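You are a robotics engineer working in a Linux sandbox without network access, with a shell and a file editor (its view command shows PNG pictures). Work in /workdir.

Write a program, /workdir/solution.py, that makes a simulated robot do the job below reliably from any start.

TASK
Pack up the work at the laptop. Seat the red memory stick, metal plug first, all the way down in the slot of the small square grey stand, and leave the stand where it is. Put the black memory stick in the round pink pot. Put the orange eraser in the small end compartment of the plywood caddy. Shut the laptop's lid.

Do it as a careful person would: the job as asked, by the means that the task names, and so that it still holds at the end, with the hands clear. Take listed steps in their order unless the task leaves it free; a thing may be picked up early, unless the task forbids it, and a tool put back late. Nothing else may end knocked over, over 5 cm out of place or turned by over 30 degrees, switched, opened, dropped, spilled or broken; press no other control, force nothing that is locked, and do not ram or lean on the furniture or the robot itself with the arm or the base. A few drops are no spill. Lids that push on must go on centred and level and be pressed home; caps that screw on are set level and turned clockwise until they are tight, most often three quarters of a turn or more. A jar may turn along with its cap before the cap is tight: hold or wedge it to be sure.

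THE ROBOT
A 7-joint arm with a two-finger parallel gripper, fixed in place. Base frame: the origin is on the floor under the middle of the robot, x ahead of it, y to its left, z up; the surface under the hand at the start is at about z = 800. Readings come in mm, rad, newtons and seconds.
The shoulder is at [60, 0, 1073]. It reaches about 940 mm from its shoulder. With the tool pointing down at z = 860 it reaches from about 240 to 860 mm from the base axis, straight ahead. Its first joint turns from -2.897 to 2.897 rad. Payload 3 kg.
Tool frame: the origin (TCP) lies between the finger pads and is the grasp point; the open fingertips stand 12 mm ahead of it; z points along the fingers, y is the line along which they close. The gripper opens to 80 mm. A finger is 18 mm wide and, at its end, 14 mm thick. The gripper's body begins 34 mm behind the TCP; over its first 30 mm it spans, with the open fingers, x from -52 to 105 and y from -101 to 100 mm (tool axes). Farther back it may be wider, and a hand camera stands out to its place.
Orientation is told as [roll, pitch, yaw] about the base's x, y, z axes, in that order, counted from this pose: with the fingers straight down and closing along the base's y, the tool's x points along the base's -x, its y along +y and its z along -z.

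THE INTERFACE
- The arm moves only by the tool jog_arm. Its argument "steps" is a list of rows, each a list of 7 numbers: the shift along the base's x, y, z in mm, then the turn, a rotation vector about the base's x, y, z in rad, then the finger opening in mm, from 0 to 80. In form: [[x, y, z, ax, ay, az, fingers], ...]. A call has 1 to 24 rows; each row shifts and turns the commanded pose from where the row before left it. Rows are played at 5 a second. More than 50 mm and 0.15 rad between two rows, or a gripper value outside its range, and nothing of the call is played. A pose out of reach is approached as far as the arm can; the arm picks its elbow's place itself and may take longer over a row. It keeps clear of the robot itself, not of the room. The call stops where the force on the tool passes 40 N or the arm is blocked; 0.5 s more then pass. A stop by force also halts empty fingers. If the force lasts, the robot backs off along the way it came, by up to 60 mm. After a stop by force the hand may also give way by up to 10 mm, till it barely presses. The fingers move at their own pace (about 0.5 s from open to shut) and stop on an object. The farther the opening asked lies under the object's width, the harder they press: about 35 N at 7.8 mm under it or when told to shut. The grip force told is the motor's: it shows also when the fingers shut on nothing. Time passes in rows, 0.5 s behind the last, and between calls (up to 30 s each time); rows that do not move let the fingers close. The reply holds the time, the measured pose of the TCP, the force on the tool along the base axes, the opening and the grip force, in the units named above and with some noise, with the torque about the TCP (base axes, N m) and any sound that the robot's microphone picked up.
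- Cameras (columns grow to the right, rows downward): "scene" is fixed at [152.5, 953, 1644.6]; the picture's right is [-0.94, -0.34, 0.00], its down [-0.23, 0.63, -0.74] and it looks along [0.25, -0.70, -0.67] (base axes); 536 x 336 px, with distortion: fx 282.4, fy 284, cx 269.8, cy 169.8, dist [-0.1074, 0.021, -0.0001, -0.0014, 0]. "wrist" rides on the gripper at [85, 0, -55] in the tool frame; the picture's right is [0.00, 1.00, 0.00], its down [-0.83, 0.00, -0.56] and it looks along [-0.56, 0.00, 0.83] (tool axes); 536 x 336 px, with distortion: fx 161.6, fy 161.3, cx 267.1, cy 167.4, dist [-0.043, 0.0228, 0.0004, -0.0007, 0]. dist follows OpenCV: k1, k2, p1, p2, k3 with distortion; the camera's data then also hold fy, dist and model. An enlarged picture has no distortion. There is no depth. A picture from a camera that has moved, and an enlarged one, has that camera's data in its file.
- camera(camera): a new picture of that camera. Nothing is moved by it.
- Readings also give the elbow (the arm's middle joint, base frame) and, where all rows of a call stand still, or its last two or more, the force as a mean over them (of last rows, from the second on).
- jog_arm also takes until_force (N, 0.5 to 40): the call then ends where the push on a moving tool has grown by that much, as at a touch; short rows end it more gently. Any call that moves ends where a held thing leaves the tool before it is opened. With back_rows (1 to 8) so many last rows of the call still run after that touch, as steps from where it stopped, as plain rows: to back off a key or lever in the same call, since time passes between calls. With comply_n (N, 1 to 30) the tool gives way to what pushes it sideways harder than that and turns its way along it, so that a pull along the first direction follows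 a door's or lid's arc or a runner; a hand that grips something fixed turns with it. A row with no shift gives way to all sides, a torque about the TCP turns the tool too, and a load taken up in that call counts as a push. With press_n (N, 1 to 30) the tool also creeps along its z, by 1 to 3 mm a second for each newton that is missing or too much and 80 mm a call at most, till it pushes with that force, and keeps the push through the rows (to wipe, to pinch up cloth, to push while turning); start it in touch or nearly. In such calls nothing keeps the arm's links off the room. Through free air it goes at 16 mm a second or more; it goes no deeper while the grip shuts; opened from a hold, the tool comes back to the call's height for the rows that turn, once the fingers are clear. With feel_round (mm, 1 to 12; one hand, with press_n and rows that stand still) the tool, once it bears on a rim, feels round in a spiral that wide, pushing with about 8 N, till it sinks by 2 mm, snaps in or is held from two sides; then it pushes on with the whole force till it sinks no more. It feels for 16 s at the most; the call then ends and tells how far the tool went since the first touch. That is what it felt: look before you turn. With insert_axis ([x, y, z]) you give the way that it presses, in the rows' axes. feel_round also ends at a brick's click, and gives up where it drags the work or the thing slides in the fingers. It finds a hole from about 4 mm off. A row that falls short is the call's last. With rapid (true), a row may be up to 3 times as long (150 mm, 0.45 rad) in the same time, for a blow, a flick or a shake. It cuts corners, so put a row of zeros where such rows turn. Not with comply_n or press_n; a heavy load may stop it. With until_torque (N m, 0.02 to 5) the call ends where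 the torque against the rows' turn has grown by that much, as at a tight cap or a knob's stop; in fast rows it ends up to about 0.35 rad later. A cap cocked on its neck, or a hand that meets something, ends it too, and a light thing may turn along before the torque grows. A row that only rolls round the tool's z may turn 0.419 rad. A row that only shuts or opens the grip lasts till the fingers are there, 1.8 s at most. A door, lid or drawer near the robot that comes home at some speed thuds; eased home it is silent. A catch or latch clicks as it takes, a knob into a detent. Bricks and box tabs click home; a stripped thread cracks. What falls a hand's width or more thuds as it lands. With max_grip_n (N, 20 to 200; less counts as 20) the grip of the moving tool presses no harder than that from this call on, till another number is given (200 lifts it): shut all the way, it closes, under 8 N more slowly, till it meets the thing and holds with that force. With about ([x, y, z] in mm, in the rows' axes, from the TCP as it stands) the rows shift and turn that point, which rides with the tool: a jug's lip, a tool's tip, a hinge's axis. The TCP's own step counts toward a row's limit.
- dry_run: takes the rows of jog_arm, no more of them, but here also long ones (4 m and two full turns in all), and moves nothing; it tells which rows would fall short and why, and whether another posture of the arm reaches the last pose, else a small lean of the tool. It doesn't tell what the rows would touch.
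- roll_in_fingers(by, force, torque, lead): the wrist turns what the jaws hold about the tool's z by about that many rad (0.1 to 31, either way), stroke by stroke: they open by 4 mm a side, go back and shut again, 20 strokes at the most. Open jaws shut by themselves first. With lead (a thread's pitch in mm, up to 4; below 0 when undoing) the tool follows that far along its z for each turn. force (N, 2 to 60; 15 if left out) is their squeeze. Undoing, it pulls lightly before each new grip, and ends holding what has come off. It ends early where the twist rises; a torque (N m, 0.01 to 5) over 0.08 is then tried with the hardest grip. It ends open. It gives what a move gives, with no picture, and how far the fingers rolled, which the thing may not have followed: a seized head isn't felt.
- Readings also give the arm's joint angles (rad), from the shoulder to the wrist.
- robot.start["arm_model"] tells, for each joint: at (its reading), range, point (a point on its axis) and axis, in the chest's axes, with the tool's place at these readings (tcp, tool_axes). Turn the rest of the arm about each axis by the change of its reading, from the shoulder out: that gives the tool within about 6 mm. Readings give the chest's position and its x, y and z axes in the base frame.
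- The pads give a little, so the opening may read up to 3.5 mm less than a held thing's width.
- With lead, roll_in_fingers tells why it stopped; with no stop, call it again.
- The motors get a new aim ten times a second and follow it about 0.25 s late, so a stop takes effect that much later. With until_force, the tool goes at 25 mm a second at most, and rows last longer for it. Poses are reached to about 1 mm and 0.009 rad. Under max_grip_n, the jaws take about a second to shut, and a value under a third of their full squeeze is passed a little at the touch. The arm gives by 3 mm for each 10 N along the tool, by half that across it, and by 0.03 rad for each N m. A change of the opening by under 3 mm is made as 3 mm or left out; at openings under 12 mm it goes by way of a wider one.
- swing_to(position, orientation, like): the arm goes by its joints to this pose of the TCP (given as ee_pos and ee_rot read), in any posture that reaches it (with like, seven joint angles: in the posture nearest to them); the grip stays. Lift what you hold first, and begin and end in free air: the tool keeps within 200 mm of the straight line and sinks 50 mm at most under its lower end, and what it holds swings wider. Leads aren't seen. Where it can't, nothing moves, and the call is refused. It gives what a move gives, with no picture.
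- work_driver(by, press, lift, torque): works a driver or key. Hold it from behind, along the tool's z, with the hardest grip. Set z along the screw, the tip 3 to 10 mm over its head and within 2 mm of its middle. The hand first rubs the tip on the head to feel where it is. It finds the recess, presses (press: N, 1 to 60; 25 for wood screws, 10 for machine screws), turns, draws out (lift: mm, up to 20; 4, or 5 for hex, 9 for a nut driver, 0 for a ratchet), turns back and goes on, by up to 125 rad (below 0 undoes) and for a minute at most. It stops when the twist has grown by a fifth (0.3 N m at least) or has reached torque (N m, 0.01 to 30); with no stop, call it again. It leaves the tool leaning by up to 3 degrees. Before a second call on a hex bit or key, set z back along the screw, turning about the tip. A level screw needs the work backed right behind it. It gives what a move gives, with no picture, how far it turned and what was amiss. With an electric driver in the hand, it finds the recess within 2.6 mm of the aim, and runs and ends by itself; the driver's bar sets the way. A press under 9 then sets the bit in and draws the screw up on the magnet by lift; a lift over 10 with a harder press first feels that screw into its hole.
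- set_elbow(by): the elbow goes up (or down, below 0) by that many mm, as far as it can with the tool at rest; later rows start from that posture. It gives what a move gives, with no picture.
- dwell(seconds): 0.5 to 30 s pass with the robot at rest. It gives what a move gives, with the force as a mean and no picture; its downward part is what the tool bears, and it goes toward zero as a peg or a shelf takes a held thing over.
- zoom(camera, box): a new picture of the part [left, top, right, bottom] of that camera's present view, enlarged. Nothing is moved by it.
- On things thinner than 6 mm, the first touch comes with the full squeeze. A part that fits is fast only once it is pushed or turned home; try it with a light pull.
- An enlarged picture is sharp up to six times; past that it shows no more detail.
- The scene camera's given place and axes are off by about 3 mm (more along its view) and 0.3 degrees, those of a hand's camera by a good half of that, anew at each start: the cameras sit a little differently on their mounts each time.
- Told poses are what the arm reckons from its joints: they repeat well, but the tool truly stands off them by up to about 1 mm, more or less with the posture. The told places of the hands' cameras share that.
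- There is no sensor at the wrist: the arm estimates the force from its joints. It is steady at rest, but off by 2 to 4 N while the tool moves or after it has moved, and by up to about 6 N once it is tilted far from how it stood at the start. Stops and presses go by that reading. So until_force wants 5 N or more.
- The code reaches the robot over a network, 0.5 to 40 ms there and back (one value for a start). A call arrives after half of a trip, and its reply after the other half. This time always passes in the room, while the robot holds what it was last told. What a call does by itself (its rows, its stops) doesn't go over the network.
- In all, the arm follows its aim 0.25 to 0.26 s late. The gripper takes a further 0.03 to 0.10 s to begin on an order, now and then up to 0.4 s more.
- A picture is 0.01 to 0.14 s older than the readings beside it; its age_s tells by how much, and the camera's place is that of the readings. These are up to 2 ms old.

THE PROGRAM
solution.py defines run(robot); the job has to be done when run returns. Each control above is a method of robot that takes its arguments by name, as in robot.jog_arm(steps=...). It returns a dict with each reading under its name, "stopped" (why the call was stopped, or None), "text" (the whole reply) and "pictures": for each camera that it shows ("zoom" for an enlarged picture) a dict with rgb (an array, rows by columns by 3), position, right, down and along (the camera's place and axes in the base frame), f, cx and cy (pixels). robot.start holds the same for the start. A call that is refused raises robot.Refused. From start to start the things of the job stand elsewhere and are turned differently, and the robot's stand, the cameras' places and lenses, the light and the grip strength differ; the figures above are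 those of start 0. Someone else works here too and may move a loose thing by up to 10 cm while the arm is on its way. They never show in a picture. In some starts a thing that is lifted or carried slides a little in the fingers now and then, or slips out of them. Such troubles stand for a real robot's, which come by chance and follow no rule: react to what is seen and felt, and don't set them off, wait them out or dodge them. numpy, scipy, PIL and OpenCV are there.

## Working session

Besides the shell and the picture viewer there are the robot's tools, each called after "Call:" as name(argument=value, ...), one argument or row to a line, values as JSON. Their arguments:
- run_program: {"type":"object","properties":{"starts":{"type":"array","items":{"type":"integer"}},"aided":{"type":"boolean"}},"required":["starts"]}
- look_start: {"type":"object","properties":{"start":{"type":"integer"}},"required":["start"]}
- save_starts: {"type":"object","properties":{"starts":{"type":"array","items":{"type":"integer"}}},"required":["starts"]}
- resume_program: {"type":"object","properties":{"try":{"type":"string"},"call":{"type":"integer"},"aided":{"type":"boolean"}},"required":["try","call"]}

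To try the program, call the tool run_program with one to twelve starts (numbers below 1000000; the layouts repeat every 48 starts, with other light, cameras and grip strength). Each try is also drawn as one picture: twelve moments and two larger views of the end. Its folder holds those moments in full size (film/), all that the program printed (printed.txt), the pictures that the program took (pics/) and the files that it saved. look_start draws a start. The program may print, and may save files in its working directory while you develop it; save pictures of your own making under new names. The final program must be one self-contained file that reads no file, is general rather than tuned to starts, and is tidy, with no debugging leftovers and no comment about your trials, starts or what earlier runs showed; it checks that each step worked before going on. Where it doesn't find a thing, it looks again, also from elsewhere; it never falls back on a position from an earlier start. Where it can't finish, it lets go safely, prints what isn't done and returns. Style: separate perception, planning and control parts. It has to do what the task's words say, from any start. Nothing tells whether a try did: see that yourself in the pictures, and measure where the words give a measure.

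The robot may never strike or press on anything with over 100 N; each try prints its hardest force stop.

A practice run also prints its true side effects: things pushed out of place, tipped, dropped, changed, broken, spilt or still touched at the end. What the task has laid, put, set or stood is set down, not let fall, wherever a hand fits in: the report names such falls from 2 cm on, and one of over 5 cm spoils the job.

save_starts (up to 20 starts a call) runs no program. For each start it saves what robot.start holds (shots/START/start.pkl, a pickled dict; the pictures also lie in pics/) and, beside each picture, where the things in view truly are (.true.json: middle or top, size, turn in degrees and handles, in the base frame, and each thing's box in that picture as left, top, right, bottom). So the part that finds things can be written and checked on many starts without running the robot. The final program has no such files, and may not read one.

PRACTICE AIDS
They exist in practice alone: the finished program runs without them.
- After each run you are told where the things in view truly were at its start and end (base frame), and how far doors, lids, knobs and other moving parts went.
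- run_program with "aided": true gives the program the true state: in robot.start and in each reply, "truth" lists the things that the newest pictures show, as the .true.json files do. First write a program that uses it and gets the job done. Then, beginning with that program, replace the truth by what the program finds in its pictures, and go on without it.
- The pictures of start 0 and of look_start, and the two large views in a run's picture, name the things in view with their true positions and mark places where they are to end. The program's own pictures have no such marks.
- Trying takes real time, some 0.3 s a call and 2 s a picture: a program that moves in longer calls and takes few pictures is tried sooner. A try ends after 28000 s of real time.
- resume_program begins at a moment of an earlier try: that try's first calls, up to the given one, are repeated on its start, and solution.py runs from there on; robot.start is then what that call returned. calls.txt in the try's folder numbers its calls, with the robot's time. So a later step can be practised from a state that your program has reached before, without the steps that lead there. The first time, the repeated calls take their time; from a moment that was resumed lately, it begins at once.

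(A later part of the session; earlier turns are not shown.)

```bash
cd /workdir; cat src/10_head.py src/20_robot.py src/30_things.py
```

```text
"""Pack up the work at the laptop.

The red memory stick is seated in its stand, the black one goes into the pot, the eraser
into the end compartment of the caddy, and the laptop's lid is shut.

Parts: geometry, the robot's model, perception, planning, control, and the job itself.
Lengths are in mm and angles in rad, in the robot's base frame unless a name says otherwise.
"""
from contextlib import suppress
from dataclasses import dataclass, field, replace
from functools import cached_property

import cv2
import numpy as np
from scipy import ndimage
from scipy.optimize import least_squares
from scipy.sparse.csgraph import dijkstra
from scipy.spatial.transform import Rotation

# ======================================================================================
# Geometry
# ======================================================================================

TABLE = 800.0
UP = np.array([0.0, 0.0, 1.0])
TOOL_DOWN = np.diag([-1.0, 1.0, -1.0])
rad = np.radians


def dot(a, b):
    return (a * b).sum(-1)


def norm(v):
    return np.linalg.norm(v, axis=-1)


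def unit(v):
    return v / norm(v)[..., None]


def wrap(angle, period=2 * np.pi):
    return (angle + period / 2) % period - period / 2


def turn(axis, angle):
    """Rotation matrix (or matrices) about an axis."""
    return Rotation.from_rotvec(np.asarray(angle, float)[..., None] * np.asarray(axis, float)).as_matrix()


def turn_x(angle):
    return turn([1, 0, 0], angle)


def turn_y(angle):
    return turn([0, 1, 0], angle)


def turn_z(angle):
    return turn([0, 0, 1], angle)


def rotvec(matrix):
    return Rotation.from_matrix(matrix).as_rotvec()


def heading(v):
    return np.arctan2(v[..., 1], v[..., 0])


def level(angle):
    """The level unit vector with this heading."""
    return np.stack([np.cos(angle), np.sin(angle), np.zeros_like(angle)], -1)


def grid(*axes):
    """Every combination of the given values, one flat array for each axis."""
    return [g.ravel() for g in np.meshgrid(*axes, indexing="ij")]


@dataclass
class Pose:
    """A place and its axes (columns of R); both may carry leading batch dimensions."""
    p: np.ndarray
    R: np.ndarray

    @staticmethod
    def flat(x, y, z, yaw):
        return Pose(np.array([x, y, z], float), turn_z(yaw))

    @property
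    def yaw(self):
        return heading(self.R[..., 0])

    def __matmul__(self, other):
        return Pose(self.p + (self.R @ other.p[..., None])[..., 0], self.R @ other.R)

    def __getitem__(self, index):
        return Pose(self.p[index], self.R[index])

    def inverse(self):
        back = np.swapaxes(self.R, -1, -2)
        return Pose(-(back @ self.p[..., None])[..., 0], back)

    def place(self, points):
        """Points of this frame in the parent frame."""
        points = np.asarray(points, float)
        if self.p.ndim == 1:
            return points @ self.R.T + self.p
        return points @ np.swapaxes(self.R, -1, -2) + self.p[..., None, :]

    def local(self, points):
        return (np.asarray(points, float) - self.p) @ self.R

    def shifted(self, by):
        return Pose(self.p + by, self.R)

    def towards(self, other, shares):
        """Poses on the straight way to another."""
        shares = np.asarray(shares, float)
        turns = turn(rotvec(other.R @ self.R.T), shares)
        return Pose(self.p + shares[:, None] * (other.p - self.p), turns @ self.R)

    def gap(self, other):
        """Distance and angle to another pose."""
        return norm(other.p - self.p), norm(rotvec(other.R @ self.R.T))


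@dataclass
class Box:
    pose: Pose
    half: np.ndarray

    @staticmethod
    def spanning(frame, low, high):
        low, high = np.array(low, float), np.array(high, float)
        return Box(Pose(frame.place((low + high) / 2), frame.R), (high - low) / 2)

    def distance(self, points):
        excess = np.abs(self.pose.local(points)) - self.half
        return norm(np.maximum(excess, 0)) + np.minimum(excess.max(-1), 0)

    def corners(self):
        return self.pose.place(np.stack(grid(*[[-1, 1]] * 3), -1) * self.half)


# ======================================================================================
# Models: the robot's kinematics and outline
# ======================================================================================

SHOULDER = np.array([60.0, 0.0, 1073.0])
UPPER_ARM, FOREARM, ELBOW_KINK, WRIST_OFFSET, TOOL_LENGTH = 316.0, 384.0, 82.5, 88.0, 207.0
JOINT_LOW = np.array([-2.862, -1.728, -2.862, 0.105, -2.862, -0.576, -3.648])
JOINT_HIGH = np.array([2.862, 1.728, 2.862, 3.037, 2.862, 3.124, 2.077])
FINGER_TIP, FINGER_HALF_WIDTH, WIDE_OPEN = 12.0, 9.0, 80.0
PAD_CORNER = (9.3, 10.0)      # y, from the pad's face, and z of the pad's outer corner at the fingertip
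CAMERA_IN_TOOL = Pose(np.array([85.0, 0.0, -55.0]),
                      np.array([[0.0, -0.827, -0.562], [1.0, 0.0, 0.0], [0.0, -0.562, 0.827]]))


def arm_frames(joints):
    """The tool's pose and the arm's axes and joint centres, for joint angles (..., 7)."""
    joints = np.moveaxis(np.asarray(joints, float), -1, 0)[..., None]
    c, s = np.cos(joints), np.sin(joints)
    shoulder_axis = np.concatenate([-s[0], c[0], 0 * s[0]], -1)
    upper = np.concatenate([c[0] * s[1], s[0] * s[1], c[1]], -1)
    elbow_axis = c[2] * shoulder_axis + s[2] * np.cross(upper, shoulder_axis)
    kink = np.cross(elbow_axis, upper)
    fore = c[3] * upper + s[3] * kink
    elbow = SHOULDER + UPPER_ARM * upper + ELBOW_KINK * kink
    wrist = elbow + FOREARM * fore - ELBOW_KINK * np.cross(elbow_axis, fore)
    wrist_axis = c[4] * elbow_axis + s[4] * np.cross(fore, elbow_axis)
    z = c[5] * fore + s[5] * np.cross(wrist_axis, fore)
    offset = np.cross(z, wrist_axis)
    x = -c[6] * offset - s[6] * np.cross(z, offset)
    tool = Pose(wrist + WRIST_OFFSET * offset + TOOL_LENGTH * z, np.stack([x, np.cross(z, x), z], -1))
    return tool, dict(elbow=elbow, elbow_axis=elbow_axis, fore=fore, wrist=wrist,
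                      wrist_axis=wrist_axis, offset=offset, z=z)


def postures(tool, last_joint):
    """Joint angles (N, M, 7) for N tool poses, four for each value of the last joint; NaN if none."""
    def angle_about(axis, start, end):
        return np.arctan2(dot(np.cross(start, end), axis), dot(start, end))

    x, y, z = (tool.R[:, None, :, k] for k in range(3))
    q7 = np.broadcast_to(last_joint, (len(tool.p), np.shape(last_joint)[-1]))
    offset = -np.cos(q7)[..., None] * x + np.sin(q7)[..., None] * y
    span = tool.p[:, None] - TOOL_LENGTH * z - WRIST_OFFSET * offset - SHOULDER
    a = 2 * (UPPER_ARM * FOREARM - ELBOW_KINK ** 2)
    b = 2 * ELBOW_KINK * (UPPER_ARM + FOREARM)
    rest = dot(span, span) - UPPER_ARM ** 2 - FOREARM ** 2 - 2 * ELBOW_KINK ** 2
    found = []
    with np.errstate(invalid="ignore", divide="ignore"):
        q4 = np.arctan2(b, a) + np.arccos(rest / np.hypot(a, b))
        c4, s4 = np.cos(q4)[..., None], np.sin(q4)[..., None]
        along = UPPER_ARM * c4 + ELBOW_KINK * s4 + FOREARM
        across = -UPPER_ARM * s4 + ELBOW_KINK * (c4 - 1)
        spread = np.arccos(along[..., 0] / np.hypot(dot(offset, span), dot(z, span)))
        for side in (1, -1):
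            q6 = wrap(np.arctan2(dot(offset, span), dot(z, span)) + side * spread - 1.3) + 1.3
            fore = np.cos(q6)[..., None] * z + np.sin(q6)[..., None] * offset
            normal = (span - along * fore) / across
            elbow_axis = np.cross(fore, normal)
            upper = c4 * fore - s4 * normal
            q5 = angle_about(fore, elbow_axis, np.cross(offset, z))
            for lean in (1, -1):
                q1 = heading(lean * upper)
                q2 = lean * np.arccos(np.clip(upper[..., 2], -1, 1))
                q3 = angle_about(upper, level(q1 + np.pi / 2), elbow_axis)
                found.append(np.stack([q1, q2, q3, q4, q5, q6, q7], -1))
    found = np.concatenate(found, 1)
    found[~((found > JOINT_LOW) & (found < JOINT_HIGH)).all(-1)] = np.nan
    return found


# Upright capsules (place, bottom, top, radius): the column, the shoulder, the mast and its head.
OWN_POSTS = (((60, 0), 740, 1073, 75), ((60, 0), 1073, 1073, 105), ((-165, 158), 740, 1500, 66),
             ((-135, 155), 1500, 1600, 125))


def _row(start, end, count, radius):
    return np.c_[np.linspace(start, end, count), np.full(count, radius)]


PALM_EDGE = (9.0, -32.5)      # x and z of the point beyond which the gripper's body blocks the camera's view
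HAND_SPHERES = np.vstack([
    _row((0, -82, -53), (0, 82, -53), 11, 20), _row((0, -75, -80), (0, 75, -80), 7, 27),
    _row((14, -94, -39), (14, 94, -39), 24, 5.5), _row((-14, -94, -39), (-14, 94, -39), 24, 5.5),
    _row((0, 50, -112), (0, 92, -104), 3, 13),                                    # cable
    _row((0, 0, -122), (0, 0, -250), 5, 46), _row((-14, -66, -128), (14, -66, -128), 2, 25),
    _row((32, 0, -94), (78, 0, -76), 6, 7),                                       # camera's stalk
    _row((91, -5, -65), (91, 5, -65), 2, 17),                                     # camera
    _row((-46, -11, -51), (-46, 11, -51), 4, 8), _row((-41, -6, -66), (-41, 6, -66), 2, 16)])


def finger_spheres(opening):
    """Spheres (x, y, z, radius) along both fingers, in the tool's frame."""
    one = np.array([(x, opening / 2 + y, z, r) for x in (-4, 4) for y, z, r in
                    ((5, 7, 5), (9, 7, 5), (7, -2, 7), (14, -12, 6), (18, -25, 8))])
    return np.vstack([one, one * [1, -1, 1, 1]])


def arm_spheres(joints):
    """Centres (..., K, 3) and radii (K) that cover the arm from its elbow to its wrist."""
    _, f = arm_frames(joints)
    wrist, fore, side = f["wrist"], f["fore"], f["wrist_axis"]
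    parts = [(wrist - 8 * side, 52), (wrist + 44 * f["offset"], 50), (wrist + 60 * side, 48),
             (wrist + 88 * f["offset"] - 38 * f["z"], 48),
             (wrist - 55 * fore + 80 * side, 40), (wrist - 105 * fore + 90 * side, 38),
             (wrist - 155 * fore + 68 * side, 45), (wrist - 205 * fore + 20 * side, 58),
             (wrist - 260 * fore, 58), (wrist - 320 * fore, 60),
             (f["elbow"] + 50 * f["elbow_axis"], 62), (f["elbow"] - 50 * f["elbow_axis"], 62)]
    return np.stack([c for c, _ in parts], -2), np.array([r for _, r in parts], float)


def self_clearance(centres, radii):
    """Least distance of spheres from the robot's own column, shoulder and mast."""
    least = np.inf
    for (x, y), low, high, radius in OWN_POSTS:
        along = centres[..., 2] - np.clip(centres[..., 2], low, high)
        least = np.minimum(least, np.sqrt((centres[..., 0] - x) ** 2 + (centres[..., 1] - y) ** 2 + along ** 2) - radius)
    return (least - radii).min(-1)


def shoulder_clearance(joints, centres, radii):
    """Least distance of spheres from the shoulder's housing, which turns with the first joint."""
    axis, offset = level(joints[..., :1] + np.pi / 2), centres - SHOULDER
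    along = np.clip(dot(offset, axis), -90, 90)
    return (norm(offset - along[..., None] * axis) - 64 - radii).min(-1)


# ======================================================================================
# Models: the things
# ======================================================================================

@dataclass(frozen=True)
class Shape:
    """A small thing to be carried. Its frame lies in the middle of its coloured part, x lengthwise."""
    name: str
    colour: str
    half: tuple          # half sizes of the coloured part
    rounding: float      # radius of that part's edges
    tip: tuple           # half width and half height of the end that sticks out of it
    ends: tuple          # x of the two ends of the whole thing
    holdable: tuple      # range of x over which the jaws may take it

    @property
    def middle(self):
        return np.array([sum(self.ends) / 2, 0.0, 0.0])

    def outline(self):
        """Points along the long edges, as spheres."""
        x, y, z = grid(np.linspace(*self.ends, 7), [-1, 1], [-1, 1])
        half = np.where((np.abs(x) > self.half[0] + 1)[:, None], self.tip, self.half[1:])
        return np.c_[x, y * half[:, 0], z * half[:, 1], np.zeros_like(x)]

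    def box(self, pose):
        _, y, z = self.half
        return Box.spanning(pose, (self.ends[0], -y, -z), (self.ends[1], y, z))


# A stick's x points to its plug, the eraser's to its bare end.
RED_STICK = Shape("red stick", "red", (15.5, 8.0, 4.0), 1.8, (6.0, 2.25), (-22.5, 27.5), (-15.5, 15.5))
BLACK_STICK = replace(RED_STICK, name="black stick", colour="black")
ERASER = Shape("eraser", "orange", (19.0, 11.0, 6.0), 0.5, (10.7, 5.7), (-20.5, 41.5), (-20.5, 41.5))
SHAPES = {shape.name: shape for shape in (RED_STICK, BLACK_STICK, ERASER)}
PLUG_LENGTH, HOLE_FROM_TIP, HOLE_APART = 12.0, 4.8, 6.0
FLAT, ON_EDGE, PLUG_DOWN = np.eye(3), turn_x(np.pi / 2), turn_y(np.pi / 2)

# The stand's frame lies in the mouth of its slot, x along the slot.
STAND_HALF, STAND_HEIGHT, SLOT_HALF = (25.0, 20.0), 16.0, (6.35, 2.55)
# The pot's and the caddy's frames lie on the table; the caddy's x points to its small end compartment.
POT_HEIGHT, POT_RADIUS, POT_MOUTH, POT_FLOOR = 45.0, 27.0, 20.0, 3.0
POT_PROFILE = ((20.0, 0.0), (26.0, 22.0), (23.0, 45.0))      # radius and height
CADDY_HALF, CADDY_HEIGHT, CADDY_WALL, CADDY_FLOOR = (150.0, 68.5), 66.0, 3.0, 4.0
CADDY_DIVIDERS = (6.0, 60.0, 81.0)
COMPARTMENT = ((82.5, -65.5), (147.0, 65.5))
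# The laptop's frame lies in the middle of its hinge, x towards its back.
LAPTOP_HALF_WIDTH, LAPTOP_DEPTH, HINGE_HEIGHT, LID_BACK = 155.0, 218.0, 12.0, 4.0
SCREEN = (211.0, 150.0, 2.0)      # length, half width and height of the glass in the lid's frame
# The bench's frame lies on its back edge, x into the wall.
# What hangs on the wall is given room by the height at which it is seen (from, to, room up to, depth):
# hooks, then brackets, then shelves.
WALL_BANDS = ((110, 290, 290, 66), (290, 345, 345, 100), (345, 395, 395, 180), (395, 450, 900, 255))


def is_upright(pose):
    return abs(pose.R[2, 0]) > 0.9


def lid_frame(laptop, angle):
    """x runs from the hinge to the lid's free edge, z out of the screen."""
    return laptop @ Pose(np.zeros(np.shape(angle) + (3,)), turn_y(np.pi + angle))


def seated_stick(stand, turned=0.0):
    turned = np.asarray(turned, float)
    place = np.broadcast_to([0, 0, RED_STICK.ends[1] - PLUG_LENGTH], turned.shape + (3,))
    return stand @ Pose(place, turn_z(turned + np.pi / 2) @ PLUG_DOWN)


def stand_box(stand):
    return Box.spanning(stand, (-STAND_HALF[0], -STAND_HALF[1], -STAND_HEIGHT), (*STAND_HALF, 0))


def laptop_base_box(laptop):
    return Box.spanning(laptop, (-LAPTOP_DEPTH, -LAPTOP_HALF_WIDTH, -HINGE_HEIGHT), (4, LAPTOP_HALF_WIDTH, -2))


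def caddy_boxes(caddy):
    """The walls of the end compartment, the rest as a block, and the pliers and the coil that stand in it."""
    (x0, _), (x1, y1) = COMPARTMENT
    length, width = CADDY_HALF
    spans = [((-length, -width, 0), (x0, width, CADDY_HEIGHT)),
             ((x1, -width, 0), (length, width, CADDY_HEIGHT)),
             ((x0, y1, 0), (x1, width, CADDY_HEIGHT)), ((x0, -width, 0), (x1, -y1, CADDY_HEIGHT)),
             ((7, -width, 0), (61, -47, 120))]
    spans += [((60, -half, 0), (79, half, top)) for half, top in ((20, 128), (35, 124), (48, 116), (62, 104))]
    return [Box.spanning(caddy, *span) for span in spans]


def pot_boxes(pot):
    """The pot's wall as eight staves."""
    return [Box.spanning(pot @ Pose.flat(0, 0, 0, a), (POT_MOUTH, -11, 0), (POT_RADIUS, 11, POT_HEIGHT))
            for a in np.arange(8) * np.pi / 4]


@dataclass
class FloorPlan:
    """Maps of the bench top that tell for each cell how far it lies from something."""
    origin: np.ndarray
    cell: float
    to_covered: np.ndarray      # from anything but bare wood
    layers: list                # (from clutter of a kind, the height of that kind's top), the lowest kind first

    def read(self, layer, points):
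        index = np.rint((points[..., :2] - self.origin) / self.cell).astype(int)
        index = np.clip(index, 0, np.array(layer.shape) - 1)
        return layer[index[..., 0], index[..., 1]]


@dataclass
class Scene:
    """Where things are thought to be, by name; a thing in the hand or not yet found has no entry."""
    poses: dict = field(default_factory=dict)
    leads: dict = field(default_factory=dict)      # for each loose thing the points at which to look for it first
    lid_angle: float = rad(100)
    plan: FloorPlan = None
    wall_fittings: list = field(default_factory=list)

    def put(self, name, pose):
        self.poses[name], self.leads[name] = pose, [pose.p]

    def obstacles(self, without=()):
        known = {name: pose for name, pose in self.poses.items() if name not in without}
        boxes = [shape.box(known[name]) for name, shape in SHAPES.items() if name in known]
        if "stand" in known:
            boxes.append(stand_box(known["stand"]))
        if "pot" in known:
            boxes += pot_boxes(known["pot"])
        if "caddy" in known:
            boxes += caddy_boxes(known["caddy"])
        if "laptop" in known:
            boxes.append(laptop_base_box(known["laptop"]))
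            if "lid" not in without:
                boxes.append(Box.spanning(lid_frame(known["laptop"], self.lid_angle),
                                          (0, -LAPTOP_HALF_WIDTH, -LID_BACK), (LAPTOP_DEPTH, LAPTOP_HALF_WIDTH, 3)))
        if "bench" in known:
            boxes.append(Box.spanning(known["bench"], (0, -3000, -500), (500, 3000, 1500)))
        return boxes + self.wall_fittings

    def support_heights(self, point):
        """Heights of the surfaces on which a thing near this point may rest."""
        tops = [TABLE]
        for name, outline in (("stand", stand_box), ("laptop", laptop_base_box)):
            if name in self.poses:
                box = outline(self.poses[name])
                if box.distance(np.r_[point[:2], box.pose.p[2]]) < 8:
                    tops.append(box.pose.p[2] + box.half[2])
        return tops
```

```bash
cd /workdir; cat src/40_view.py src/41_fit.py src/42_room.py
```

```text
# ======================================================================================
# Perception: pictures
# ======================================================================================

def read_image(image, pixels):
    places = np.clip(pixels, -9, 9999).astype(np.float32).reshape(-1, pixels.shape[-2], 2)
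    values = cv2.remap(np.asarray(image, np.float32), places, None, cv2.INTER_LINEAR)
    return values.reshape(pixels.shape[:-1] + image.shape[2:])


@dataclass
class Lens:
    focal: np.ndarray
    centre: np.ndarray
    distortion: tuple
    size: tuple

    @staticmethod
    def of(picture):
        rows, columns, _ = picture["rgb"].shape
        return Lens(np.array([picture["f"], picture.get("fy", picture["f"])], float),
                    np.array([picture["cx"], picture["cy"]], float),
                    tuple(picture.get("dist", (0, 0))[:2]), (columns, rows))

    def _stretch(self, slopes):
        k1, k2 = self.distortion
        r2 = np.minimum(dot(slopes, slopes), 6.0)[..., None]
        return 1 + k1 * r2 + k2 * r2 ** 2

    def pixels(self, points):
        """Where points of the camera's frame show; far outside the picture for those behind it."""
        slopes = points[..., :2] / np.maximum(points[..., 2:], 1e-3)
        return self.centre + self.focal * slopes * self._stretch(slopes)

    def rays(self, pixels):
        slopes = seen = (np.asarray(pixels, float) - self.centre) / self.focal
        for _ in range(12 if any(self.distortion) else 0):
            slopes = seen / self._stretch(slopes)
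        return np.concatenate([slopes, np.ones_like(slopes[..., :1])], -1)

    def all_pixels(self):
        return np.stack(np.meshgrid(*map(np.arange, self.size)), -1)

    def shows(self, pixels, margin=0):
        return ((pixels >= margin) & (pixels <= np.array(self.size) - 1 - margin)).all(-1)

    def window(self, point, radius):
        """The part of the picture to enlarge so that it shows this much round a point of the camera's frame."""
        around = self.pixels(point + radius * np.vstack([np.eye(3), -np.eye(3)]))
        size = np.array(self.size, float)
        extent = size * np.clip((np.ptp(around, axis=0) / size).max(), 1 / 6, 1)
        corner = np.clip(around.mean(0) - extent / 2, 0, size - extent)
        return np.r_[corner, corner + extent]


class View:
    """One picture with its camera. For the hand's camera, give the fingers' opening and the camera's offset."""

    def __init__(self, picture, opening=None, offset=(0, 0, 0)):
        self.rgb = picture["rgb"]
        self.lens = Lens.of(picture)
        axes = np.array([picture[k] for k in ("right", "down", "along")], float).T
        stated = Pose(np.array(picture["position"], float), Rotation.from_matrix(axes).as_matrix())
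        self.tool, self.opening = stated @ CAMERA_IN_TOOL.inverse(), opening
        self.camera = stated.shifted(self.tool.R @ offset)

    def pixels(self, points):
        return self.lens.pixels(self.camera.local(points))

    def shows(self, points, margin=0):
        return self.lens.shows(self.pixels(points), margin)

    def on_level(self, pixels, height):
        """The points at this height that these pixels show."""
        rays = self.lens.rays(pixels) @ self.camera.R.T
        return self.camera.p + rays * ((height - self.camera.p[2]) / np.minimum(rays[..., 2], -0.02))[..., None]

    def scale(self, point):
        """Pixels for each mm at this point."""
        return self.lens.focal[0] / max(self.camera.local(point)[2], 1.0)

    def sample(self, image, points):
        """The values of an image of this view's size where these points show; 0 where they don't."""
        return read_image(image, self.pixels(points))

    def fill(self, *point_sets):
        """The pixels within the outline of each convex set of points."""
        mask = np.zeros(self.rgb.shape[:2], np.uint8)
        for points in point_sets:
            cv2.fillConvexPoly(mask, cv2.convexHull(np.clip(self.pixels(points), -3000, 3000).astype(np.int32)), 1)
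        return mask > 0

    @cached_property
    def unblocked(self):
        """The pixels that don't show the hand."""
        if self.opening is None:
            return np.ones(self.rgb.shape[:2], bool)
        parts = [((-10.5, 10.5), (-1.5, 16), (-9, 13)), ((-11.5, 11.5), (6, 24), (-22, -7)),
                 ((-12, 12), (9, 29), (-36, -18))]
        corners = [np.stack(grid(x, side * (self.opening / 2 + np.array(y)), z), -1) for x, y, z in parts for side in (1, -1)]
        fingers = self.fill(*map(self.tool.place, corners))
        rays = self.lens.rays(self.lens.all_pixels()) @ CAMERA_IN_TOOL.R.T
        palm = PALM_EDGE - CAMERA_IN_TOOL.p[::2]
        return ~fingers & (rays[..., 0] * palm[1] > rays[..., 2] * palm[0])

    @cached_property
    def tint(self):
        """For each pixel its redness, blueness and lightness, as logarithms, counted from the bench's wood."""
        red, green, blue = np.moveaxis(np.log(cv2.GaussianBlur(self.rgb.astype(np.float32), (0, 0), 0.6) + 6), -1, 0)
        tint = np.stack([red - green, blue - green, (red + green + blue) / 3], -1)
        lit, wood = tint[::2, ::2][tint[::2, ::2, 2] > 3.7], np.array(USUAL_WOOD)
        for radius in (0.2, 0.16, 0.12, 0.1, 0.08, 0.08):
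            alike = lit[norm(lit[:, :2] - wood[:2]) < radius]
            if len(alike) > 400:
                wood = np.median(alike, 0)
        return (tint - wood).astype(np.float32)

    def coloured(self, colour):
        return COLOURS[colour](*np.moveaxis(self.tint, -1, 0)) & self.unblocked

    @cached_property
    def bare_wood(self):
        """Wood, without the thin seams between other colours that only look like it."""
        return ndimage.binary_opening(self.coloured("wood"), np.ones((4, 4)))

    @cached_property
    def contrast(self):
        """How sharply the colour changes at each pixel, from 0 to 1."""
        slopes = np.array(np.gradient(self.tint * TINT_WEIGHTS, axis=(0, 1)))
        return np.minimum(np.sqrt((slopes ** 2).sum((0, 3))) / 0.12, 1) * self.unblocked


USUAL_WOOD, TINT_WEIGHTS = (0.16, -0.31, 4.9), np.array([2.0, 2.0, 1.0], np.float32)
COLOURS = {
    "wood": lambda red, blue, light: (np.abs(red) < 0.13) & (np.abs(blue) < 0.15) & (light > -0.9),
    "plywood": lambda red, blue, light: (np.abs(red - 0.05) < 0.17) & (blue < -0.22) & (light > -1.7),
    "grey": lambda red, blue, light: (np.abs(red + 0.2) < 0.15) & (np.abs(blue - 0.33) < 0.18) & (light > -0.75),
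    "wall": lambda red, blue, light: (np.abs(red + 0.25) < 0.22) & (np.abs(blue - 0.38) < 0.26) & (light > -0.6),
    "dull": lambda red, blue, light: (np.abs(red + 0.2) < 0.25) & (np.abs(blue - 0.33) < 0.3),
    "dark": lambda red, blue, light: light < -0.85,
    "black": lambda red, blue, light: (light < -1.0) & (red < 0.1) & (blue > -0.05),
    "red": lambda red, blue, light: (red > 0.42) & (blue > -0.2) & (blue < 0.35 + 0.1 * red),
    "orange": lambda red, blue, light: (red > 0.22) & (blue < -0.15) & (light > -1.0),
    "pink": lambda red, blue, light: (red > 0.15) & (blue > 0.35),
}


# ======================================================================================
# Perception: fitting models to pictures
# ======================================================================================

DIRECTIONS = level(np.arange(36) * np.pi / 18)[:, :2]


@dataclass
class Silhouette:
    """A patch of one colour, told by how far it reaches in each direction of the picture."""
    view: View
    middle: np.ndarray
    reach: np.ndarray
    cut_off: np.ndarray     # the directions in which the hand or the picture's edge may hide its end

    def misfit(self, points, radius):
        """By how many mm the outline of spheres round these points passes the patch in each direction."""
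        reach = (self.view.pixels(points) @ DIRECTIONS.T).max(0)
        excess = (reach - self.reach) / self.view.scale(points.mean(0)) + radius
        return np.where(self.cut_off, np.minimum(excess, 0.1 * excess), excess)

    def fit(self, points, radius, attitude, height, yaws, tolerance):
        """The best place and yaw for a convex body in this attitude at this height, and its misfit in mm."""
        def pose(values):
            return Pose(np.r_[values[:2], height], turn_z(values[2]) @ attitude)

        def residuals(values):
            return np.r_[self.misfit(pose(values).place(points), radius + values[3]), values[3]]

        lift = attitude[2] @ points.mean(0)
        guesses = [np.r_[self.view.on_level(self.middle, height + lift)[:2], yaw, 0] for yaw in yaws]
        best = least_squares(residuals, min(guesses, key=lambda values: np.abs(residuals(values)).sum()),
                             loss="soft_l1", f_scale=tolerance / 2, x_scale=[1, 1, 0.05, 1], max_nfev=30)
        return pose(best.x), np.abs(best.fun).mean()


def disc(diameter):
    return cv2.getStructuringElement(cv2.MORPH_ELLIPSE, (2 * int(diameter / 2) + 1,) * 2)


def silhouettes(view, mask, point, within, grain, least_area, gap=1.0):
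    """The patches of a mask near a point, the nearest first. Gaps are bridged and details finer than the grain
    are dropped; all sizes are in mm."""
    scale = view.scale(point)
    bridged = ndimage.binary_fill_holes(cv2.morphologyEx(mask.astype(np.uint8), cv2.MORPH_CLOSE, disc(gap * scale)))
    solid = cv2.morphologyEx(bridged.astype(np.uint8), cv2.MORPH_OPEN, disc(grain * scale))
    _, labels, stats, middles = cv2.connectedComponentsWithStats(solid)
    away = norm(middles - view.pixels(point)) / scale
    open_view = ndimage.binary_erosion(view.unblocked, iterations=2 + int(grain * scale / 2))
    for k in np.argsort(away):
        if k > 0 and away[k] < within and stats[k, cv2.CC_STAT_AREA] > least_area * scale ** 2:
            pixels = np.argwhere(labels == k)[:, ::-1]
            reaches = pixels @ DIRECTIONS.T
            hidden = ~open_view[pixels[:, 1], pixels[:, 0]]
            cut_off = (reaches[hidden] > reaches.max(0) - scale * grain).any(0)
            yield Silhouette(view, middles[k], reaches.max(0) + 0.5, cut_off)


def match_pattern(views, pattern, middle, reach, yaws, cell):
    """The level pose near a point at which a pattern fits best, and its score. Each patch of the pattern is
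    (name of a colour or "contrast", weight, (x from, x to), (y from, y to))."""
    images = {name: [view.contrast if name == "contrast" else view.coloured(name) for view in views]
              for name in {patch[0] for patch in pattern}}
    steps, border = int(reach / cell), int(np.abs([patch[2:] for patch in pattern]).max() / cell) + 2
    axis = cell * np.arange(-steps - border, steps + border + 1)
    local = np.stack(np.meshgrid(axis, axis, [0.0], indexing="ij"), -1)[:, :, 0]
    inner, best = np.arange(border, border + 2 * steps + 1), (None, -np.inf)
    for yaw in yaws:
        frame = Pose(middle, turn_z(yaw))
        pixels = [view.pixels(frame.place(local)) for view in views]
        seen = np.maximum(sum(read_image(view.unblocked, p) for view, p in zip(views, pixels)), 1)
        sums = {name: cv2.integral(sum(map(read_image, layers, pixels)) / seen) for name, layers in images.items()}
        score = 0
        for name, weight, *spans in pattern:
            (x0, x1), (y0, y1) = np.rint(np.array(spans) / cell).astype(int) + [0, 1]
            strips = sums[name][inner + x1] - sums[name][inner + x0]
            score = score + weight * (strips[:, inner + y1] - strips[:, inner + y0]) / ((x1 - x0) * (y1 - y0))
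        if score.max() > best[1]:
            best = Pose(frame.place(local[border:-border, border:-border][score == score.max()][0]), frame.R), score.max()
    return best


def fit_edges(view, edges_of, values, slack, widths, usable):
    """Adjusts values so that the straight edges (N, 2, 3) that they give lie on edges of the picture, which are
    sought within each of the widths (pixels) in turn. Also tells what share of the edges in sight was found."""
    shares, start = np.linspace(0.12, 0.88, 12)[:, None, None], np.array(values, float)
    usable = ndimage.binary_erosion(usable, iterations=2)

    def along_edges(values, ahead=0.0):
        edges = edges_of(values)
        return view.pixels(edges[:, 0] + (shares + ahead) * (edges[:, 1] - edges[:, 0])).reshape(-1, 2)

    for width in widths:
        pixels = along_edges(values)
        along = unit(along_edges(values, 0.01) - pixels)
        across, offsets = along[:, ::-1] * [1, -1], np.arange(-width - 1, width + 1.1, 0.5)
        probes = pixels[:, None] + offsets[:, None] * across[:, None]
        colours = sum(read_image(view.tint, probes + k * along[:, None]) for k in (-2, 0, 2)) / 3
        blend = np.exp(colours[..., 2:])
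        blend = np.concatenate([colours[..., :2] * blend * 2, blend], -1) / blend.mean(1, keepdims=True)
        change = norm(blend[:, 2:] - blend[:, :-2]) * (read_image(usable, probes[:, 1:-1]) > 0.99)
        peak = (change * np.exp(-0.5 * (offsets[1:-1] / width) ** 2)).argmax(1)
        around = change * (np.abs(offsets[1:-1] - offsets[1:-1][peak, None]) <= 1.5)
        weights = np.maximum(around - 0.5 * around.max(1, keepdims=True), 0) + 1e-9
        targets = pixels + (weights @ offsets[1:-1] / weights.sum(1))[:, None] * across
        in_sight = read_image(usable, pixels[None])[0] > 0.99
        found = in_sight & (around.max(1) > 0.04)

        def residuals(values):
            return np.r_[dot(along_edges(values) - targets, across)[found], (values - start) / slack]

        result = least_squares(residuals, values, loss="cauchy", f_scale=0.4 + width / 8, x_scale=slack, max_nfev=25)
        values = result.x
    return values, (np.abs(result.fun[:found.sum()]) < 1.5).sum() / max(in_sight.sum(), len(found) / 3)


def rectangle_edges(x_span, y_span, z):
    corners = np.array([(x_span[i], y_span[j], z) for i, j in ((0, 0), (1, 0), (1, 1), (0, 1))], float)
    return np.stack([corners, np.roll(corners, -1, 0)], 1)


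def camera_offset(view):
    """How far the hand's camera sits from its stated place, in the tool's axes. It is told by the corner
    on each fingertip where the dark pad meets the white finger."""
    ys, zs = PAD_CORNER[0] + np.arange(-9, 9, 0.1), PAD_CORNER[1] + np.arange(-12, 9, 0.1)
    y, z = np.meshgrid(view.opening / 2 + ys, zs, indexing="ij")
    stated, seen = [], []
    for side in (1, -1):
        face = view.sample(view.rgb.mean(-1), view.tool.place(np.stack([0 * y + FINGER_HALF_WIDTH, side * y, z], -1)))
        step = ndimage.gaussian_filter(face, (8, 2), order=(1, 0))
        profile = step[:, 20:80].mean(1) / (60 + np.roll(face[:, 20:80].mean(1), 15))
        k = profile.argmax()
        k += step[max(k - 15, 0):k + 16, 20:80].mean(1).argmax() - min(k, 15)
        past_tip = np.flatnonzero(step[k, 50:] < 0.5 * np.median(step[k, 20:80]))
        if not len(past_tip):
            return np.zeros(3)
        stated.append([FINGER_HALF_WIDTH, side * (view.opening / 2 + PAD_CORNER[0]), PAD_CORNER[1]])
        seen.append([FINGER_HALF_WIDTH, side * y[k, 0], zs[50 + past_tip[0]]])
    targets = view.pixels(view.tool.place(seen))
    offset = least_squares(lambda shift: (view.pixels(view.tool.place(stated - shift)) - targets).ravel(), np.zeros(3)).x
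    return offset if norm(offset) < 7 else np.zeros(3)


# ======================================================================================
# Perception: the bench, its clutter and the wall
# ======================================================================================

MAP_CELL = 4.0
MAP_AXIS = np.arange(-1200, 1200, MAP_CELL)
MAP_POINTS = np.stack(np.meshgrid(MAP_AXIS, MAP_AXIS, [TABLE], indexing="ij"), -1)[:, :, 0]


def wood_borders(view):
    """Points where the bench's wood ends at something grey, and the heading from the wood to the grey."""
    wood, grey = (cv2.GaussianBlur(view.sample(mask, MAP_POINTS), (0, 0), 2.5)
                  for mask in (view.bare_wood, view.coloured("grey")))
    slope = np.stack(np.gradient(grey - wood), -1)
    border = (np.abs(grey - wood) < 0.3) & (grey + wood > 0.7) & (norm(slope) > 0.08)
    outward = unit(slope[border])
    to_middle = -((grey - wood)[border] / norm(slope[border]))[:, None] * outward
    return MAP_POINTS[border][:, :2] + MAP_CELL * to_middle, heading(outward)


def border_lengths(points, headings, angle, offsets):
    """How much border faces this way at each of these distances from the base."""
    facing = np.abs(wrap(headings - angle)) < rad(14)
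    counts, _ = np.histogram(points[facing] @ level(angle)[:2], len(offsets), (offsets[0], offsets[-1]))
    return ndimage.uniform_filter1d(counts.astype(float), 3)


def find_bench(views):
    """The bench's frame, from its front edge and from the farthest long border beyond it, which is the wall's."""
    points, headings = map(np.concatenate, zip(*map(wood_borders, views)))
    angles, near, far = rad(np.arange(0.0, 360.0)), np.arange(-480, -80, 5.0), np.arange(650, 1200, 5.0)
    front = np.array([border_lengths(points, headings, a + np.pi, near) for a in angles])
    k, j = np.unravel_index(front.argmax(), front.shape)
    back = np.max([border_lengths(points, headings, angles[k] + a, far) for a in rad([-1, 0, 1])], 0)
    if front.max() < 10 or back.max() < 5:
        return None
    lines = np.array([-near[j], far[np.flatnonzero(back > 0.5 * back.max())[-1]], angles[k]])
    parallel = np.abs(wrap(headings - angles[k], np.pi)) < rad(14)
    points, side = points[parallel], (np.cos(headings - angles[k])[parallel] > 0).astype(int)
    for width in (12, 5):
        lines = least_squares(lambda v: points @ level(v[2])[:2] - v[side], lines, loss="arctan", f_scale=width,
                              x_scale=[1, 1, 0.002]).x
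    return Pose(lines[1] * level(lines[2]) + TABLE * UP, turn_z(lines[2]))


def background(view, scene):
    """The pixels that show bare bench, bare wall, or a thing whose outline is known."""
    known = [Box(box.pose, box.half + 8).corners() for box in scene.obstacles(without=["bench"])]
    past_bench = scene.poses["bench"].local(view.on_level(view.lens.all_pixels(), TABLE))[..., 0] > -15
    bare_wall = ndimage.binary_erosion(view.coloured("wall")) & past_bench
    return (view.bare_wood | bare_wall | view.fill(*known)) & view.unblocked


def shown_in_any(views, masks, points):
    return np.any([view.sample(mask, points) > 0.5 for view, mask in zip(views, masks)], 0)


def distance_to(cells):
    return MAP_CELL * np.minimum(cv2.distanceTransform((~cells).astype(np.uint8), cv2.DIST_L2, 5), len(cells))


def wider_than(cells, width):
    """The parts of a map's patches that are at least this wide."""
    return cells & (distance_to(distance_to(~cells) > width / 2) < 0.75 * width)


def map_bench(views, scene):
    """A floor plan. Wide dull patches are flat sheets and what else lies about is low, but for bulky things
    and those that line the wall: they count as tall as far up as they hide the background."""
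    behind = [background(view, scene) for view in views]
    from_wall = -scene.poses["bench"].local(MAP_POINTS)[..., 0]
    bare = shown_in_any(views, [view.bare_wood for view in views], MAP_POINTS)
    dull = shown_in_any(views, [view.coloured("dull") for view in views], MAP_POINTS) & ~bare
    sheets = wider_than(ndimage.binary_fill_holes(dull), 130)
    standing = ~shown_in_any(views, behind, MAP_POINTS) & (from_wall > 0) & (from_wall < np.percentile(from_wall[bare], 98))
    kinds = [(wider_than(standing & ~sheets, 24), 40)]
    for height, top, width, depth in ((40, 110, 8, 230), (130, 280, 16, 230), (280, 600, 160, np.inf)):
        standing &= ~shown_in_any(views, behind, MAP_POINTS + height * UP)
        kinds.append((wider_than(standing & (from_wall < depth), width), top))
    return FloorPlan(MAP_POINTS[0, 0, :2], MAP_CELL, distance_to(wider_than(~bare, 8)),
                     [(distance_to(cells), TABLE + top) for cells, top in kinds])


def map_wall(views, scene):
    """Boxes round all that hangs on the wall, and before the parts of it that no view shows."""
    bench, behind, boxes = scene.poses["bench"], [background(view, scene) for view in views], []
    along = np.arange(-1000, 1000, MAP_CELL)
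    for low, high, top, depth in WALL_BANDS:
        heights = np.arange(low, high, MAP_CELL)
        points = bench.place(np.stack(np.meshgrid([0.0], along, heights, indexing="ij"), -1)[0])
        covered = wider_than(~shown_in_any(views, behind, points), 8)
        stretches, _ = ndimage.label(ndimage.maximum_filter1d(covered.any(1), 7))
        for (span,) in ndimage.find_objects(stretches):
            rows = heights[covered[span].any(0)]
            boxes.append(Box.spanning(bench, (-depth, along[span][0] + 8, rows[0]),
                                      (0, along[span][-1] - 8, min(rows[-1] + MAP_CELL, top) if top == high else top)))
    return boxes
```

```bash
cd /workdir; cat src/43_things.py
```

```text
# ======================================================================================
# Perception: the things
# ======================================================================================

# For each loose thing its colour, the height at which it is sought, and the sides of a square that this
# colour fills and of one that it leaves nearly empty.
SPOT_MARKS = {"red stick": ("red", 5, 12, 50), "black stick": ("black", 5, 12, 50), "eraser": ("orange", 9, 16, 60),
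              "pot": ("pink", 25, 32, 110), "stand": ("grey", 12, 32, 72), "caddy": ("plywood", 45, 110, 380)}
# For each colour the finest detail, the least area and the widest gap of a patch.
PATCH_SIZES = {"red": (1.5, 60, 1), "black": (2.5, 60, 1), "orange": (2.5, 60, 1), "pink": (2, 400, 6),
               "plywood": (9, 9000, 30)}
HALF_TURN_OF_YAWS = np.arange(12) * np.pi / 12


def likely_spots(views, name, bench, count=3):
    """Points on the bench where these views show a patch that could be the named thing, the likeliest first."""
    colour, height, inner, outer = SPOT_MARKS[name]
    points, score = MAP_POINTS + height * UP, 0

    def share(cells, side):
        return ndimage.uniform_filter(cells, 2 * int(side / MAP_CELL / 2) + 1)

    def around(cells):
        return (1.4 ** 2 * share(cells, 1.4 * outer) - share(cells, outer)) / (1.4 ** 2 - 1)

    for view in views:
        pixels = view.pixels(points)
        own, wood = read_image(view.coloured(colour), pixels), read_image(view.bare_wood, pixels)
        filled = share(own, inner)
        score = np.maximum(score, (filled - around(own) + 0.5 * around(wood) + 0.2 * share(own, 1.6 * inner)) * (filled > 0.35))
    from_wall = -bench.local(points)[..., 0]
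    score[(from_wall < 0) | (from_wall > bench.p[:2] @ bench.R[:2, 0] - 150) | (norm(points - SHOULDER) > 1100)] = 0
    spots = []
    while len(spots) < count and score.max() > 0.6:
        spots.append(points[score == score.max()][0])
        score[norm(points - spots[-1]) < outer / 2] = 0
    return spots


def patches(view, colour, near, within):
    """The silhouettes of one colour near a point; black ones without the shadows round them."""
    mask = view.coloured(colour)
    first = next(silhouettes(view, mask, near, within, 4.0, 60), None) if colour == "black" else None
    if first:
        core = view.fill(view.on_level(first.middle, near[2]) + 5 * np.vstack([np.eye(3), -np.eye(3)])) & mask
        if core.any():
            _, blue, light = np.median(view.tint[core], 0)
            mask &= (view.tint[..., 2] < 0.72 * light) & (view.tint[..., 1] > 0.55 * blue)
    return silhouettes(view, mask, near, within, *PATCH_SIZES[colour])


def coloured_outline(name):
    """Points of the thing's own frame that span its coloured part, and the radius that goes round them."""
    if name == "pot":
        return np.vstack([radius * level(np.arange(32) * np.pi / 16) + height * UP for radius, height in POT_PROFILE]), 0.0
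    if name == "caddy":
        return np.stack(grid([-1, 1], [-1, 1], [0, 1]), -1) * (*CADDY_HALF, CADDY_HEIGHT), 0.0
    shape = SHAPES[name]
    return np.stack(grid(*[[-1, 1]] * 3), -1) * (np.array(shape.half) - shape.rounding), shape.rounding


def is_still_at(view, name, pose):
    """Whether the picture shows a loose thing where it is thought to be."""
    if name == "stand":
        seen = fit_stand(view, pose, view.unblocked & ~view.coloured("red"))
        return seen is not None and pose.gap(seen)[0] < 4 and pose.gap(seen)[1] < rad(4)
    points, radius = coloured_outline(name)
    points, slack = pose.place(points), {"pot": 2.2, "caddy": 7.0}.get(name, 3.0)
    found = patches(view, SPOT_MARKS[name][0], points.mean(0), 30 + np.ptp(points, axis=0).max() / 2)
    return any(np.abs(patch.misfit(points, radius)).mean() < slack for patch in found)


def find_loose(view, name, near, within, scene):
    """The pose of a loose thing that lies within so many mm of a point, or None."""
    if name in SHAPES:
        return find_carried(view, SHAPES[name], near, within, scene)
    return {"pot": find_pot, "caddy": find_caddy, "stand": find_stand}[name](view, near, within)


# ----- the sticks and the eraser -----

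def end_evidence(view, shape, pose):
    """How clearly something sticks out of the coloured part at its +x end, and how clearly it has a plug's holes."""
    up, side = (2, 1) if abs(pose.R[2, 2]) > 0.7 else (1, 2)
    top = np.eye(3)[up] * np.sign(pose.R[2, up]) * shape.tip[up - 1]

    def colours(xs, offsets):
        x, offset = grid(xs, offsets)
        points = pose.place(top + x[:, None] * [1, 0, 0] + offset[:, None] * np.eye(3)[side])
        return view.sample(view.tint * TINT_WEIGHTS, points).reshape(len(xs), len(offsets), 3)

    half = shape.tip[side - 1]
    xs = np.r_[np.linspace(shape.half[0] + 3, shape.half[0] + 4, 2), np.linspace(shape.ends[1] - 3, shape.ends[1] - 1.5, 4)]
    on, beside = np.median(colours(xs, np.linspace(-0.5, 0.5, 5) * half), 1), colours(xs, [-half - 6, half + 6])
    evidence = np.median(np.minimum(norm(on[:, None] - beside).min(1), 1))
    if shape is not ERASER and up == 2:
        light = colours(shape.ends[1] - HOLE_FROM_TIP + np.arange(-1.5, 1.6, 0.5), [-HOLE_APART / 2, 0, HOLE_APART / 2])[..., 2]
        evidence += np.clip((light[:, 1] - light[:, ::2].max(1)).max(), 0, 0.6)
    return evidence


def find_carried(view, shape, near, within, scene):
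    """The pose of a stick or the eraser that rests within so many mm of a point, or None."""
    rests = [(FLAT, shape.half[2], 0.0), (ON_EDGE, shape.half[1], 0.1)]
    if shape is not ERASER:
        rests.append((PLUG_DOWN, shape.ends[1], 0.1))
    for patch in patches(view, shape.colour, near, within):
        fits = []
        for top in scene.support_heights(view.on_level(patch.middle, TABLE + 12)):
            for attitude, height, doubt in rests:
                pose, misfit = patch.fit(*coloured_outline(shape.name), attitude, top + height, HALF_TURN_OF_YAWS, 0.6)
                fits.append((misfit + doubt + 0.1 * (top > TABLE), pose))
        misfit, pose = min(fits, key=lambda fit: fit[0])
        if misfit > 0.7 + 0.6 / view.scale(pose.p) or patch.cut_off.mean() > 0.5:
            continue
        if is_upright(pose):
            return pose
        either_way = [pose, Pose(pose.p, turn_z(np.pi) @ pose.R)]
        evidence = [end_evidence(view, shape, way) for way in either_way]
        if max(evidence) > 0.15:
            return either_way[np.argmax(evidence)]
    return None


# ----- the pot and the caddy -----

def find_pot(view, near, within):
    for patch in patches(view, "pink", near, within):
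        pose, misfit = patch.fit(*coloured_outline("pot"), FLAT, TABLE, [0.0], 2.0)
        if misfit < 2.0 and patch.cut_off.mean() < 0.5:
            return pose
    return None


def find_caddy(view, near, within):
    """The caddy's pose. The black lead that stands beside the small end compartment tells its ends apart."""
    for patch in patches(view, "plywood", near, within):
        pose, misfit = patch.fit(*coloured_outline("caddy"), FLAT, TABLE, HALF_TURN_OF_YAWS, 3.0)
        if misfit > 4.5 or patch.cut_off.mean() > 0.45:
            continue
        either_way = [pose, pose @ Pose.flat(0, 0, 0, np.pi)]
        angle, aside = grid(np.linspace(0.35, np.pi - 0.35, 15), np.linspace(-8, 8, 9))
        arch = np.c_[69 + aside, 54 * np.cos(angle), CADDY_HEIGHT + 54 * np.sin(angle)]
        darkness = [view.sample(view.coloured("black"), way.place(arch)).reshape(15, 9).max(1).mean() for way in either_way]
        return either_way[np.argmax(darkness)]
    return None


def area_through(view, opening, mask):
    """How many square mm of a mask show through an opening."""
    return (view.fill(opening) & mask).sum() / view.scale(opening.mean(0)) ** 2


def stick_in_pot(view, pot):
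    """An empty pot is pink all through; a stick in it shows as black and bare metal."""
    mouth = pot.place(POT_MOUTH * level(np.arange(16) * np.pi / 8) + POT_HEIGHT * UP)
    return area_through(view, mouth, view.coloured("dull")) > 15


def eraser_in_caddy(view, caddy):
    (x0, y0), (x1, y1) = COMPARTMENT
    mouth = caddy.place(rectangle_edges((x0, x1), (y0, y1), CADDY_HEIGHT)[:, 0])
    return area_through(view, mouth, view.coloured("orange")) > 50


# ----- the stand -----

def seen_block_edges(frame, x_span, y_span, height, camera):
    """The edges that outline a block whose top lies in this frame: those of its foot on the sides that show."""
    edges = rectangle_edges(x_span, y_span, 0)
    outward = np.cross(edges[:, 1] - edges[:, 0], UP)
    edges[dot(outward, frame.local(camera) - edges[:, 0]) > 0, :, 2] = -height
    return edges


def fit_stand(view, guess, usable, free_height=False):
    """The stand's pose, refined on those of its edges that lie in usable pixels, or None."""
    (x, y), (slot_x, slot_y) = STAND_HALF, SLOT_HALF
    edges = np.vstack([seen_block_edges(guess, (-x, x), (-y, y), STAND_HEIGHT, view.camera.p),
                       rectangle_edges((-slot_x, slot_x), (-slot_y, slot_y), 0)])
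    values, share = fit_edges(view, lambda values: Pose.flat(*values).place(edges), np.r_[guess.p, guess.yaw],
                              np.array([10, 10, 5 if free_height else 0.01, 0.3]),
                              np.maximum(view.scale(guess.p) * np.array([2.5, 1.2, 0.5]), 2), usable)
    return Pose.flat(*values) if share > 0.65 else None


def find_stand(view, near, within):
    """The stand with its slot empty: an even grey square with sharp edges and a dark middle."""
    x, y = STAND_HALF
    pattern = [("grey", 1.0, (2 - x, x - 2), (2 - y, y - 2)), ("contrast", -1.5, (4 - x, x - 4), (4 - y, y - 4)),
               ("dark", 1.0, (-5, 5), (-1, 1)), ("dark", -1.0, (-12, 12), (-9, 9))]
    for sign in (1, -1):
        pattern += [("contrast", 0.3, (sign * x, sign * x), (-y, y)), ("contrast", 0.3, (-x, x), (sign * y, sign * y))]
    top = np.r_[near[:2], TABLE + STAND_HEIGHT]
    guess, score = match_pattern([view], pattern, top, within, np.arange(30) * np.pi / 30, 1.0)
    return fit_stand(view, guess, view.unblocked) if score > 1.7 else None


def beside_stick(view, stick):
    """The pixels that show neither the hand nor the red stick in about this pose."""
    tip = np.stack(grid([0, RED_STICK.ends[1] + 0.3], [-7.2, 7.2], [-2.6, 2.6]), -1)
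    body = np.stack(grid([RED_STICK.ends[0], RED_STICK.half[0]], [-9.5, 9.5], [-5, 5]), -1)
    return view.unblocked & ~view.fill(stick.place(tip), stick.place(body))


def find_plug(view, tip):
    """Where the tip of a downward plug is, told by its two holes, or None. Its height and its direction are
    those of the pose expected, whose x lies along the plug's width."""
    holes_at = tip.R @ [0, np.sign(tip.local(view.camera.p)[1]) * RED_STICK.tip[1], HOLE_FROM_TIP]
    x, z = np.meshgrid(*[np.arange(-10, 10.01, 0.1)] * 2, indexing="ij")
    face = tip.place(np.stack([x, 0 * x, z], -1)) + holes_at
    light = view.sample(np.log(view.rgb.mean(-1) + 10), face)
    square = ndimage.uniform_filter(light, 13)
    darker = np.min([np.roll(square, (i, j), (0, 1)) for i, j in ((19, 0), (-19, 0), (0, 20), (0, -20))], 0) - square
    apart = int(10 * HOLE_APART)
    pair = np.minimum(darker[:-apart], darker[apart:])[20:-20, 25:-25]
    if pair.max() < 0.12:
        return None
    first, holes = np.add(np.unravel_index(pair.argmax(), pair.shape), (20, 25)), []
    for i, j in (first, first + (apart, 0)):
        part = np.s_[i - 17:i + 18, j - 17:j + 18]
        weights = np.maximum(square[i, j] + 0.6 * darker[i, j] - light[part], 0)
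        holes.append(weights.ravel() @ face[part].reshape(-1, 3) / weights.sum())
    return view.on_level(view.pixels(np.mean(holes, 0)), tip.p[2] + HOLE_FROM_TIP) - holes_at


def sight_plug(view, stand, in_tool):
    """For a held stick whose plug rests on the stand: the stand's pose and that of the plug's tip, or None."""
    stick = view.tool @ in_tool
    stick = stick.shifted((stand.p - stick.place([RED_STICK.ends[1], 0, 0])) * UP)
    stand = fit_stand(view, stand, beside_stick(view, stick), free_height=True)
    if stand is None:
        return None
    tip = Pose.flat(*stick.place([RED_STICK.ends[1], 0, 0])[:2], stand.p[2], heading(stick.R[:, 1]))
    seen = find_plug(view, tip)
    return stand, tip if seen is None else Pose(seen, tip.R)


def plug_depth(view, stand):
    """How deep the plug of a red stick that stands over the slot reaches into it, told by the lower end of
    its body; None if none stands there. The camera has to face the stick's broad side."""
    stand = fit_stand(view, stand, beside_stick(view, seated_stick(stand).shifted(5 * UP)), free_height=True)
    if stand is None:
        return None
    heights = np.arange(-2, 45, 0.1)
    x, z = np.meshgrid([-6.6, -6.1, -5.6, 5.6, 6.1, 6.6], heights)
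    face = stand.place(np.stack([x, 0 * x + 3.3 * np.sign(stand.local(view.camera.p)[1]), z], -1))
    red, hidden = (view.sample(mask, face).mean(1) > 0.4 for mask in (view.coloured("red"), ~view.unblocked))
    foot = heights[red.argmax()]
    upper_end = (heights > foot + 25) & (heights < foot + 29)
    return PLUG_LENGTH - foot if red.any() and (red | hidden)[upper_end].any() else None


# ----- the laptop -----

def spot_laptop(views, bench):
    """The open laptop, roughly: a grey palm rest before a dark keyboard, on wood. None if it doesn't show."""
    y, front = LAPTOP_HALF_WIDTH, -LAPTOP_DEPTH
    pattern = [("grey", 1.0, (front + 5, front + 85), (10 - y, y - 10)), ("black", 1.0, (front + 105, -25), (25 - y, y - 25)),
               ("wood", 0.5, (front - 35, front - 10), (-y, y)), ("wood", 0.25, (front, -60), (y + 10, y + 30)),
               ("wood", 0.25, (front, -60), (-y - 30, -y - 10))]
    middle = bench.place([-350, 0, HINGE_HEIGHT])
    pose, score = match_pattern(views, pattern, middle, 800, bench.yaw + rad(np.arange(-45, 46, 5)), 10.0)
    return pose if score > 2.2 else None


def fit_laptop(view, guess):
    """The laptop's pose, refined on the edges of its base, or None."""
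    edges = seen_block_edges(guess.shifted(-2 * UP), (-LAPTOP_DEPTH, 0), (-LAPTOP_HALF_WIDTH, LAPTOP_HALF_WIDTH),
                             HINGE_HEIGHT - 2, view.camera.p)[[0, 2, 3]] - 2 * UP

    def pose(values):
        return Pose.flat(*values[:2], guess.p[2], values[2])

    values, share = fit_edges(view, lambda values: pose(values).place(edges), np.r_[guess.p[:2], guess.yaw],
                              np.array([30, 30, 0.2]), np.maximum(view.scale(guess.p) * np.array([20, 10, 5, 3]), 2),
                              view.unblocked)
    return pose(values) if share > 0.5 else None


def find_lid_angle(view, laptop):
    """The angle at which the lid's side towards the camera fits best: the dark screen or the grey back."""
    edges_seen, shares = cv2.GaussianBlur(view.contrast, (0, 0), 1.0), np.linspace(0.05, 0.95, 12)
    screen, back = view.coloured("dark"), view.coloured("grey")

    def score(angle):
        lid = lid_frame(laptop, angle)
        colour, (length, half_width, z) = (screen, SCREEN) if lid.local(view.camera.p)[2] > 0 else (
            back, (LAPTOP_DEPTH, LAPTOP_HALF_WIDTH, -LID_BACK))
        edges = rectangle_edges((20, length), (-half_width, half_width), z)[:3]
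        outline = lid.place(edges[:, 0] + shares[:, None, None] * (edges[:, 1] - edges[:, 0]))
        face = lid.place(np.stack(grid(shares * length, (2 * shares - 1) * half_width, [z]), -1))
        return view.sample(edges_seen, outline).mean() + view.sample(colour, face).mean()

    return max(rad(np.arange(0, 131.0)), key=score)
```

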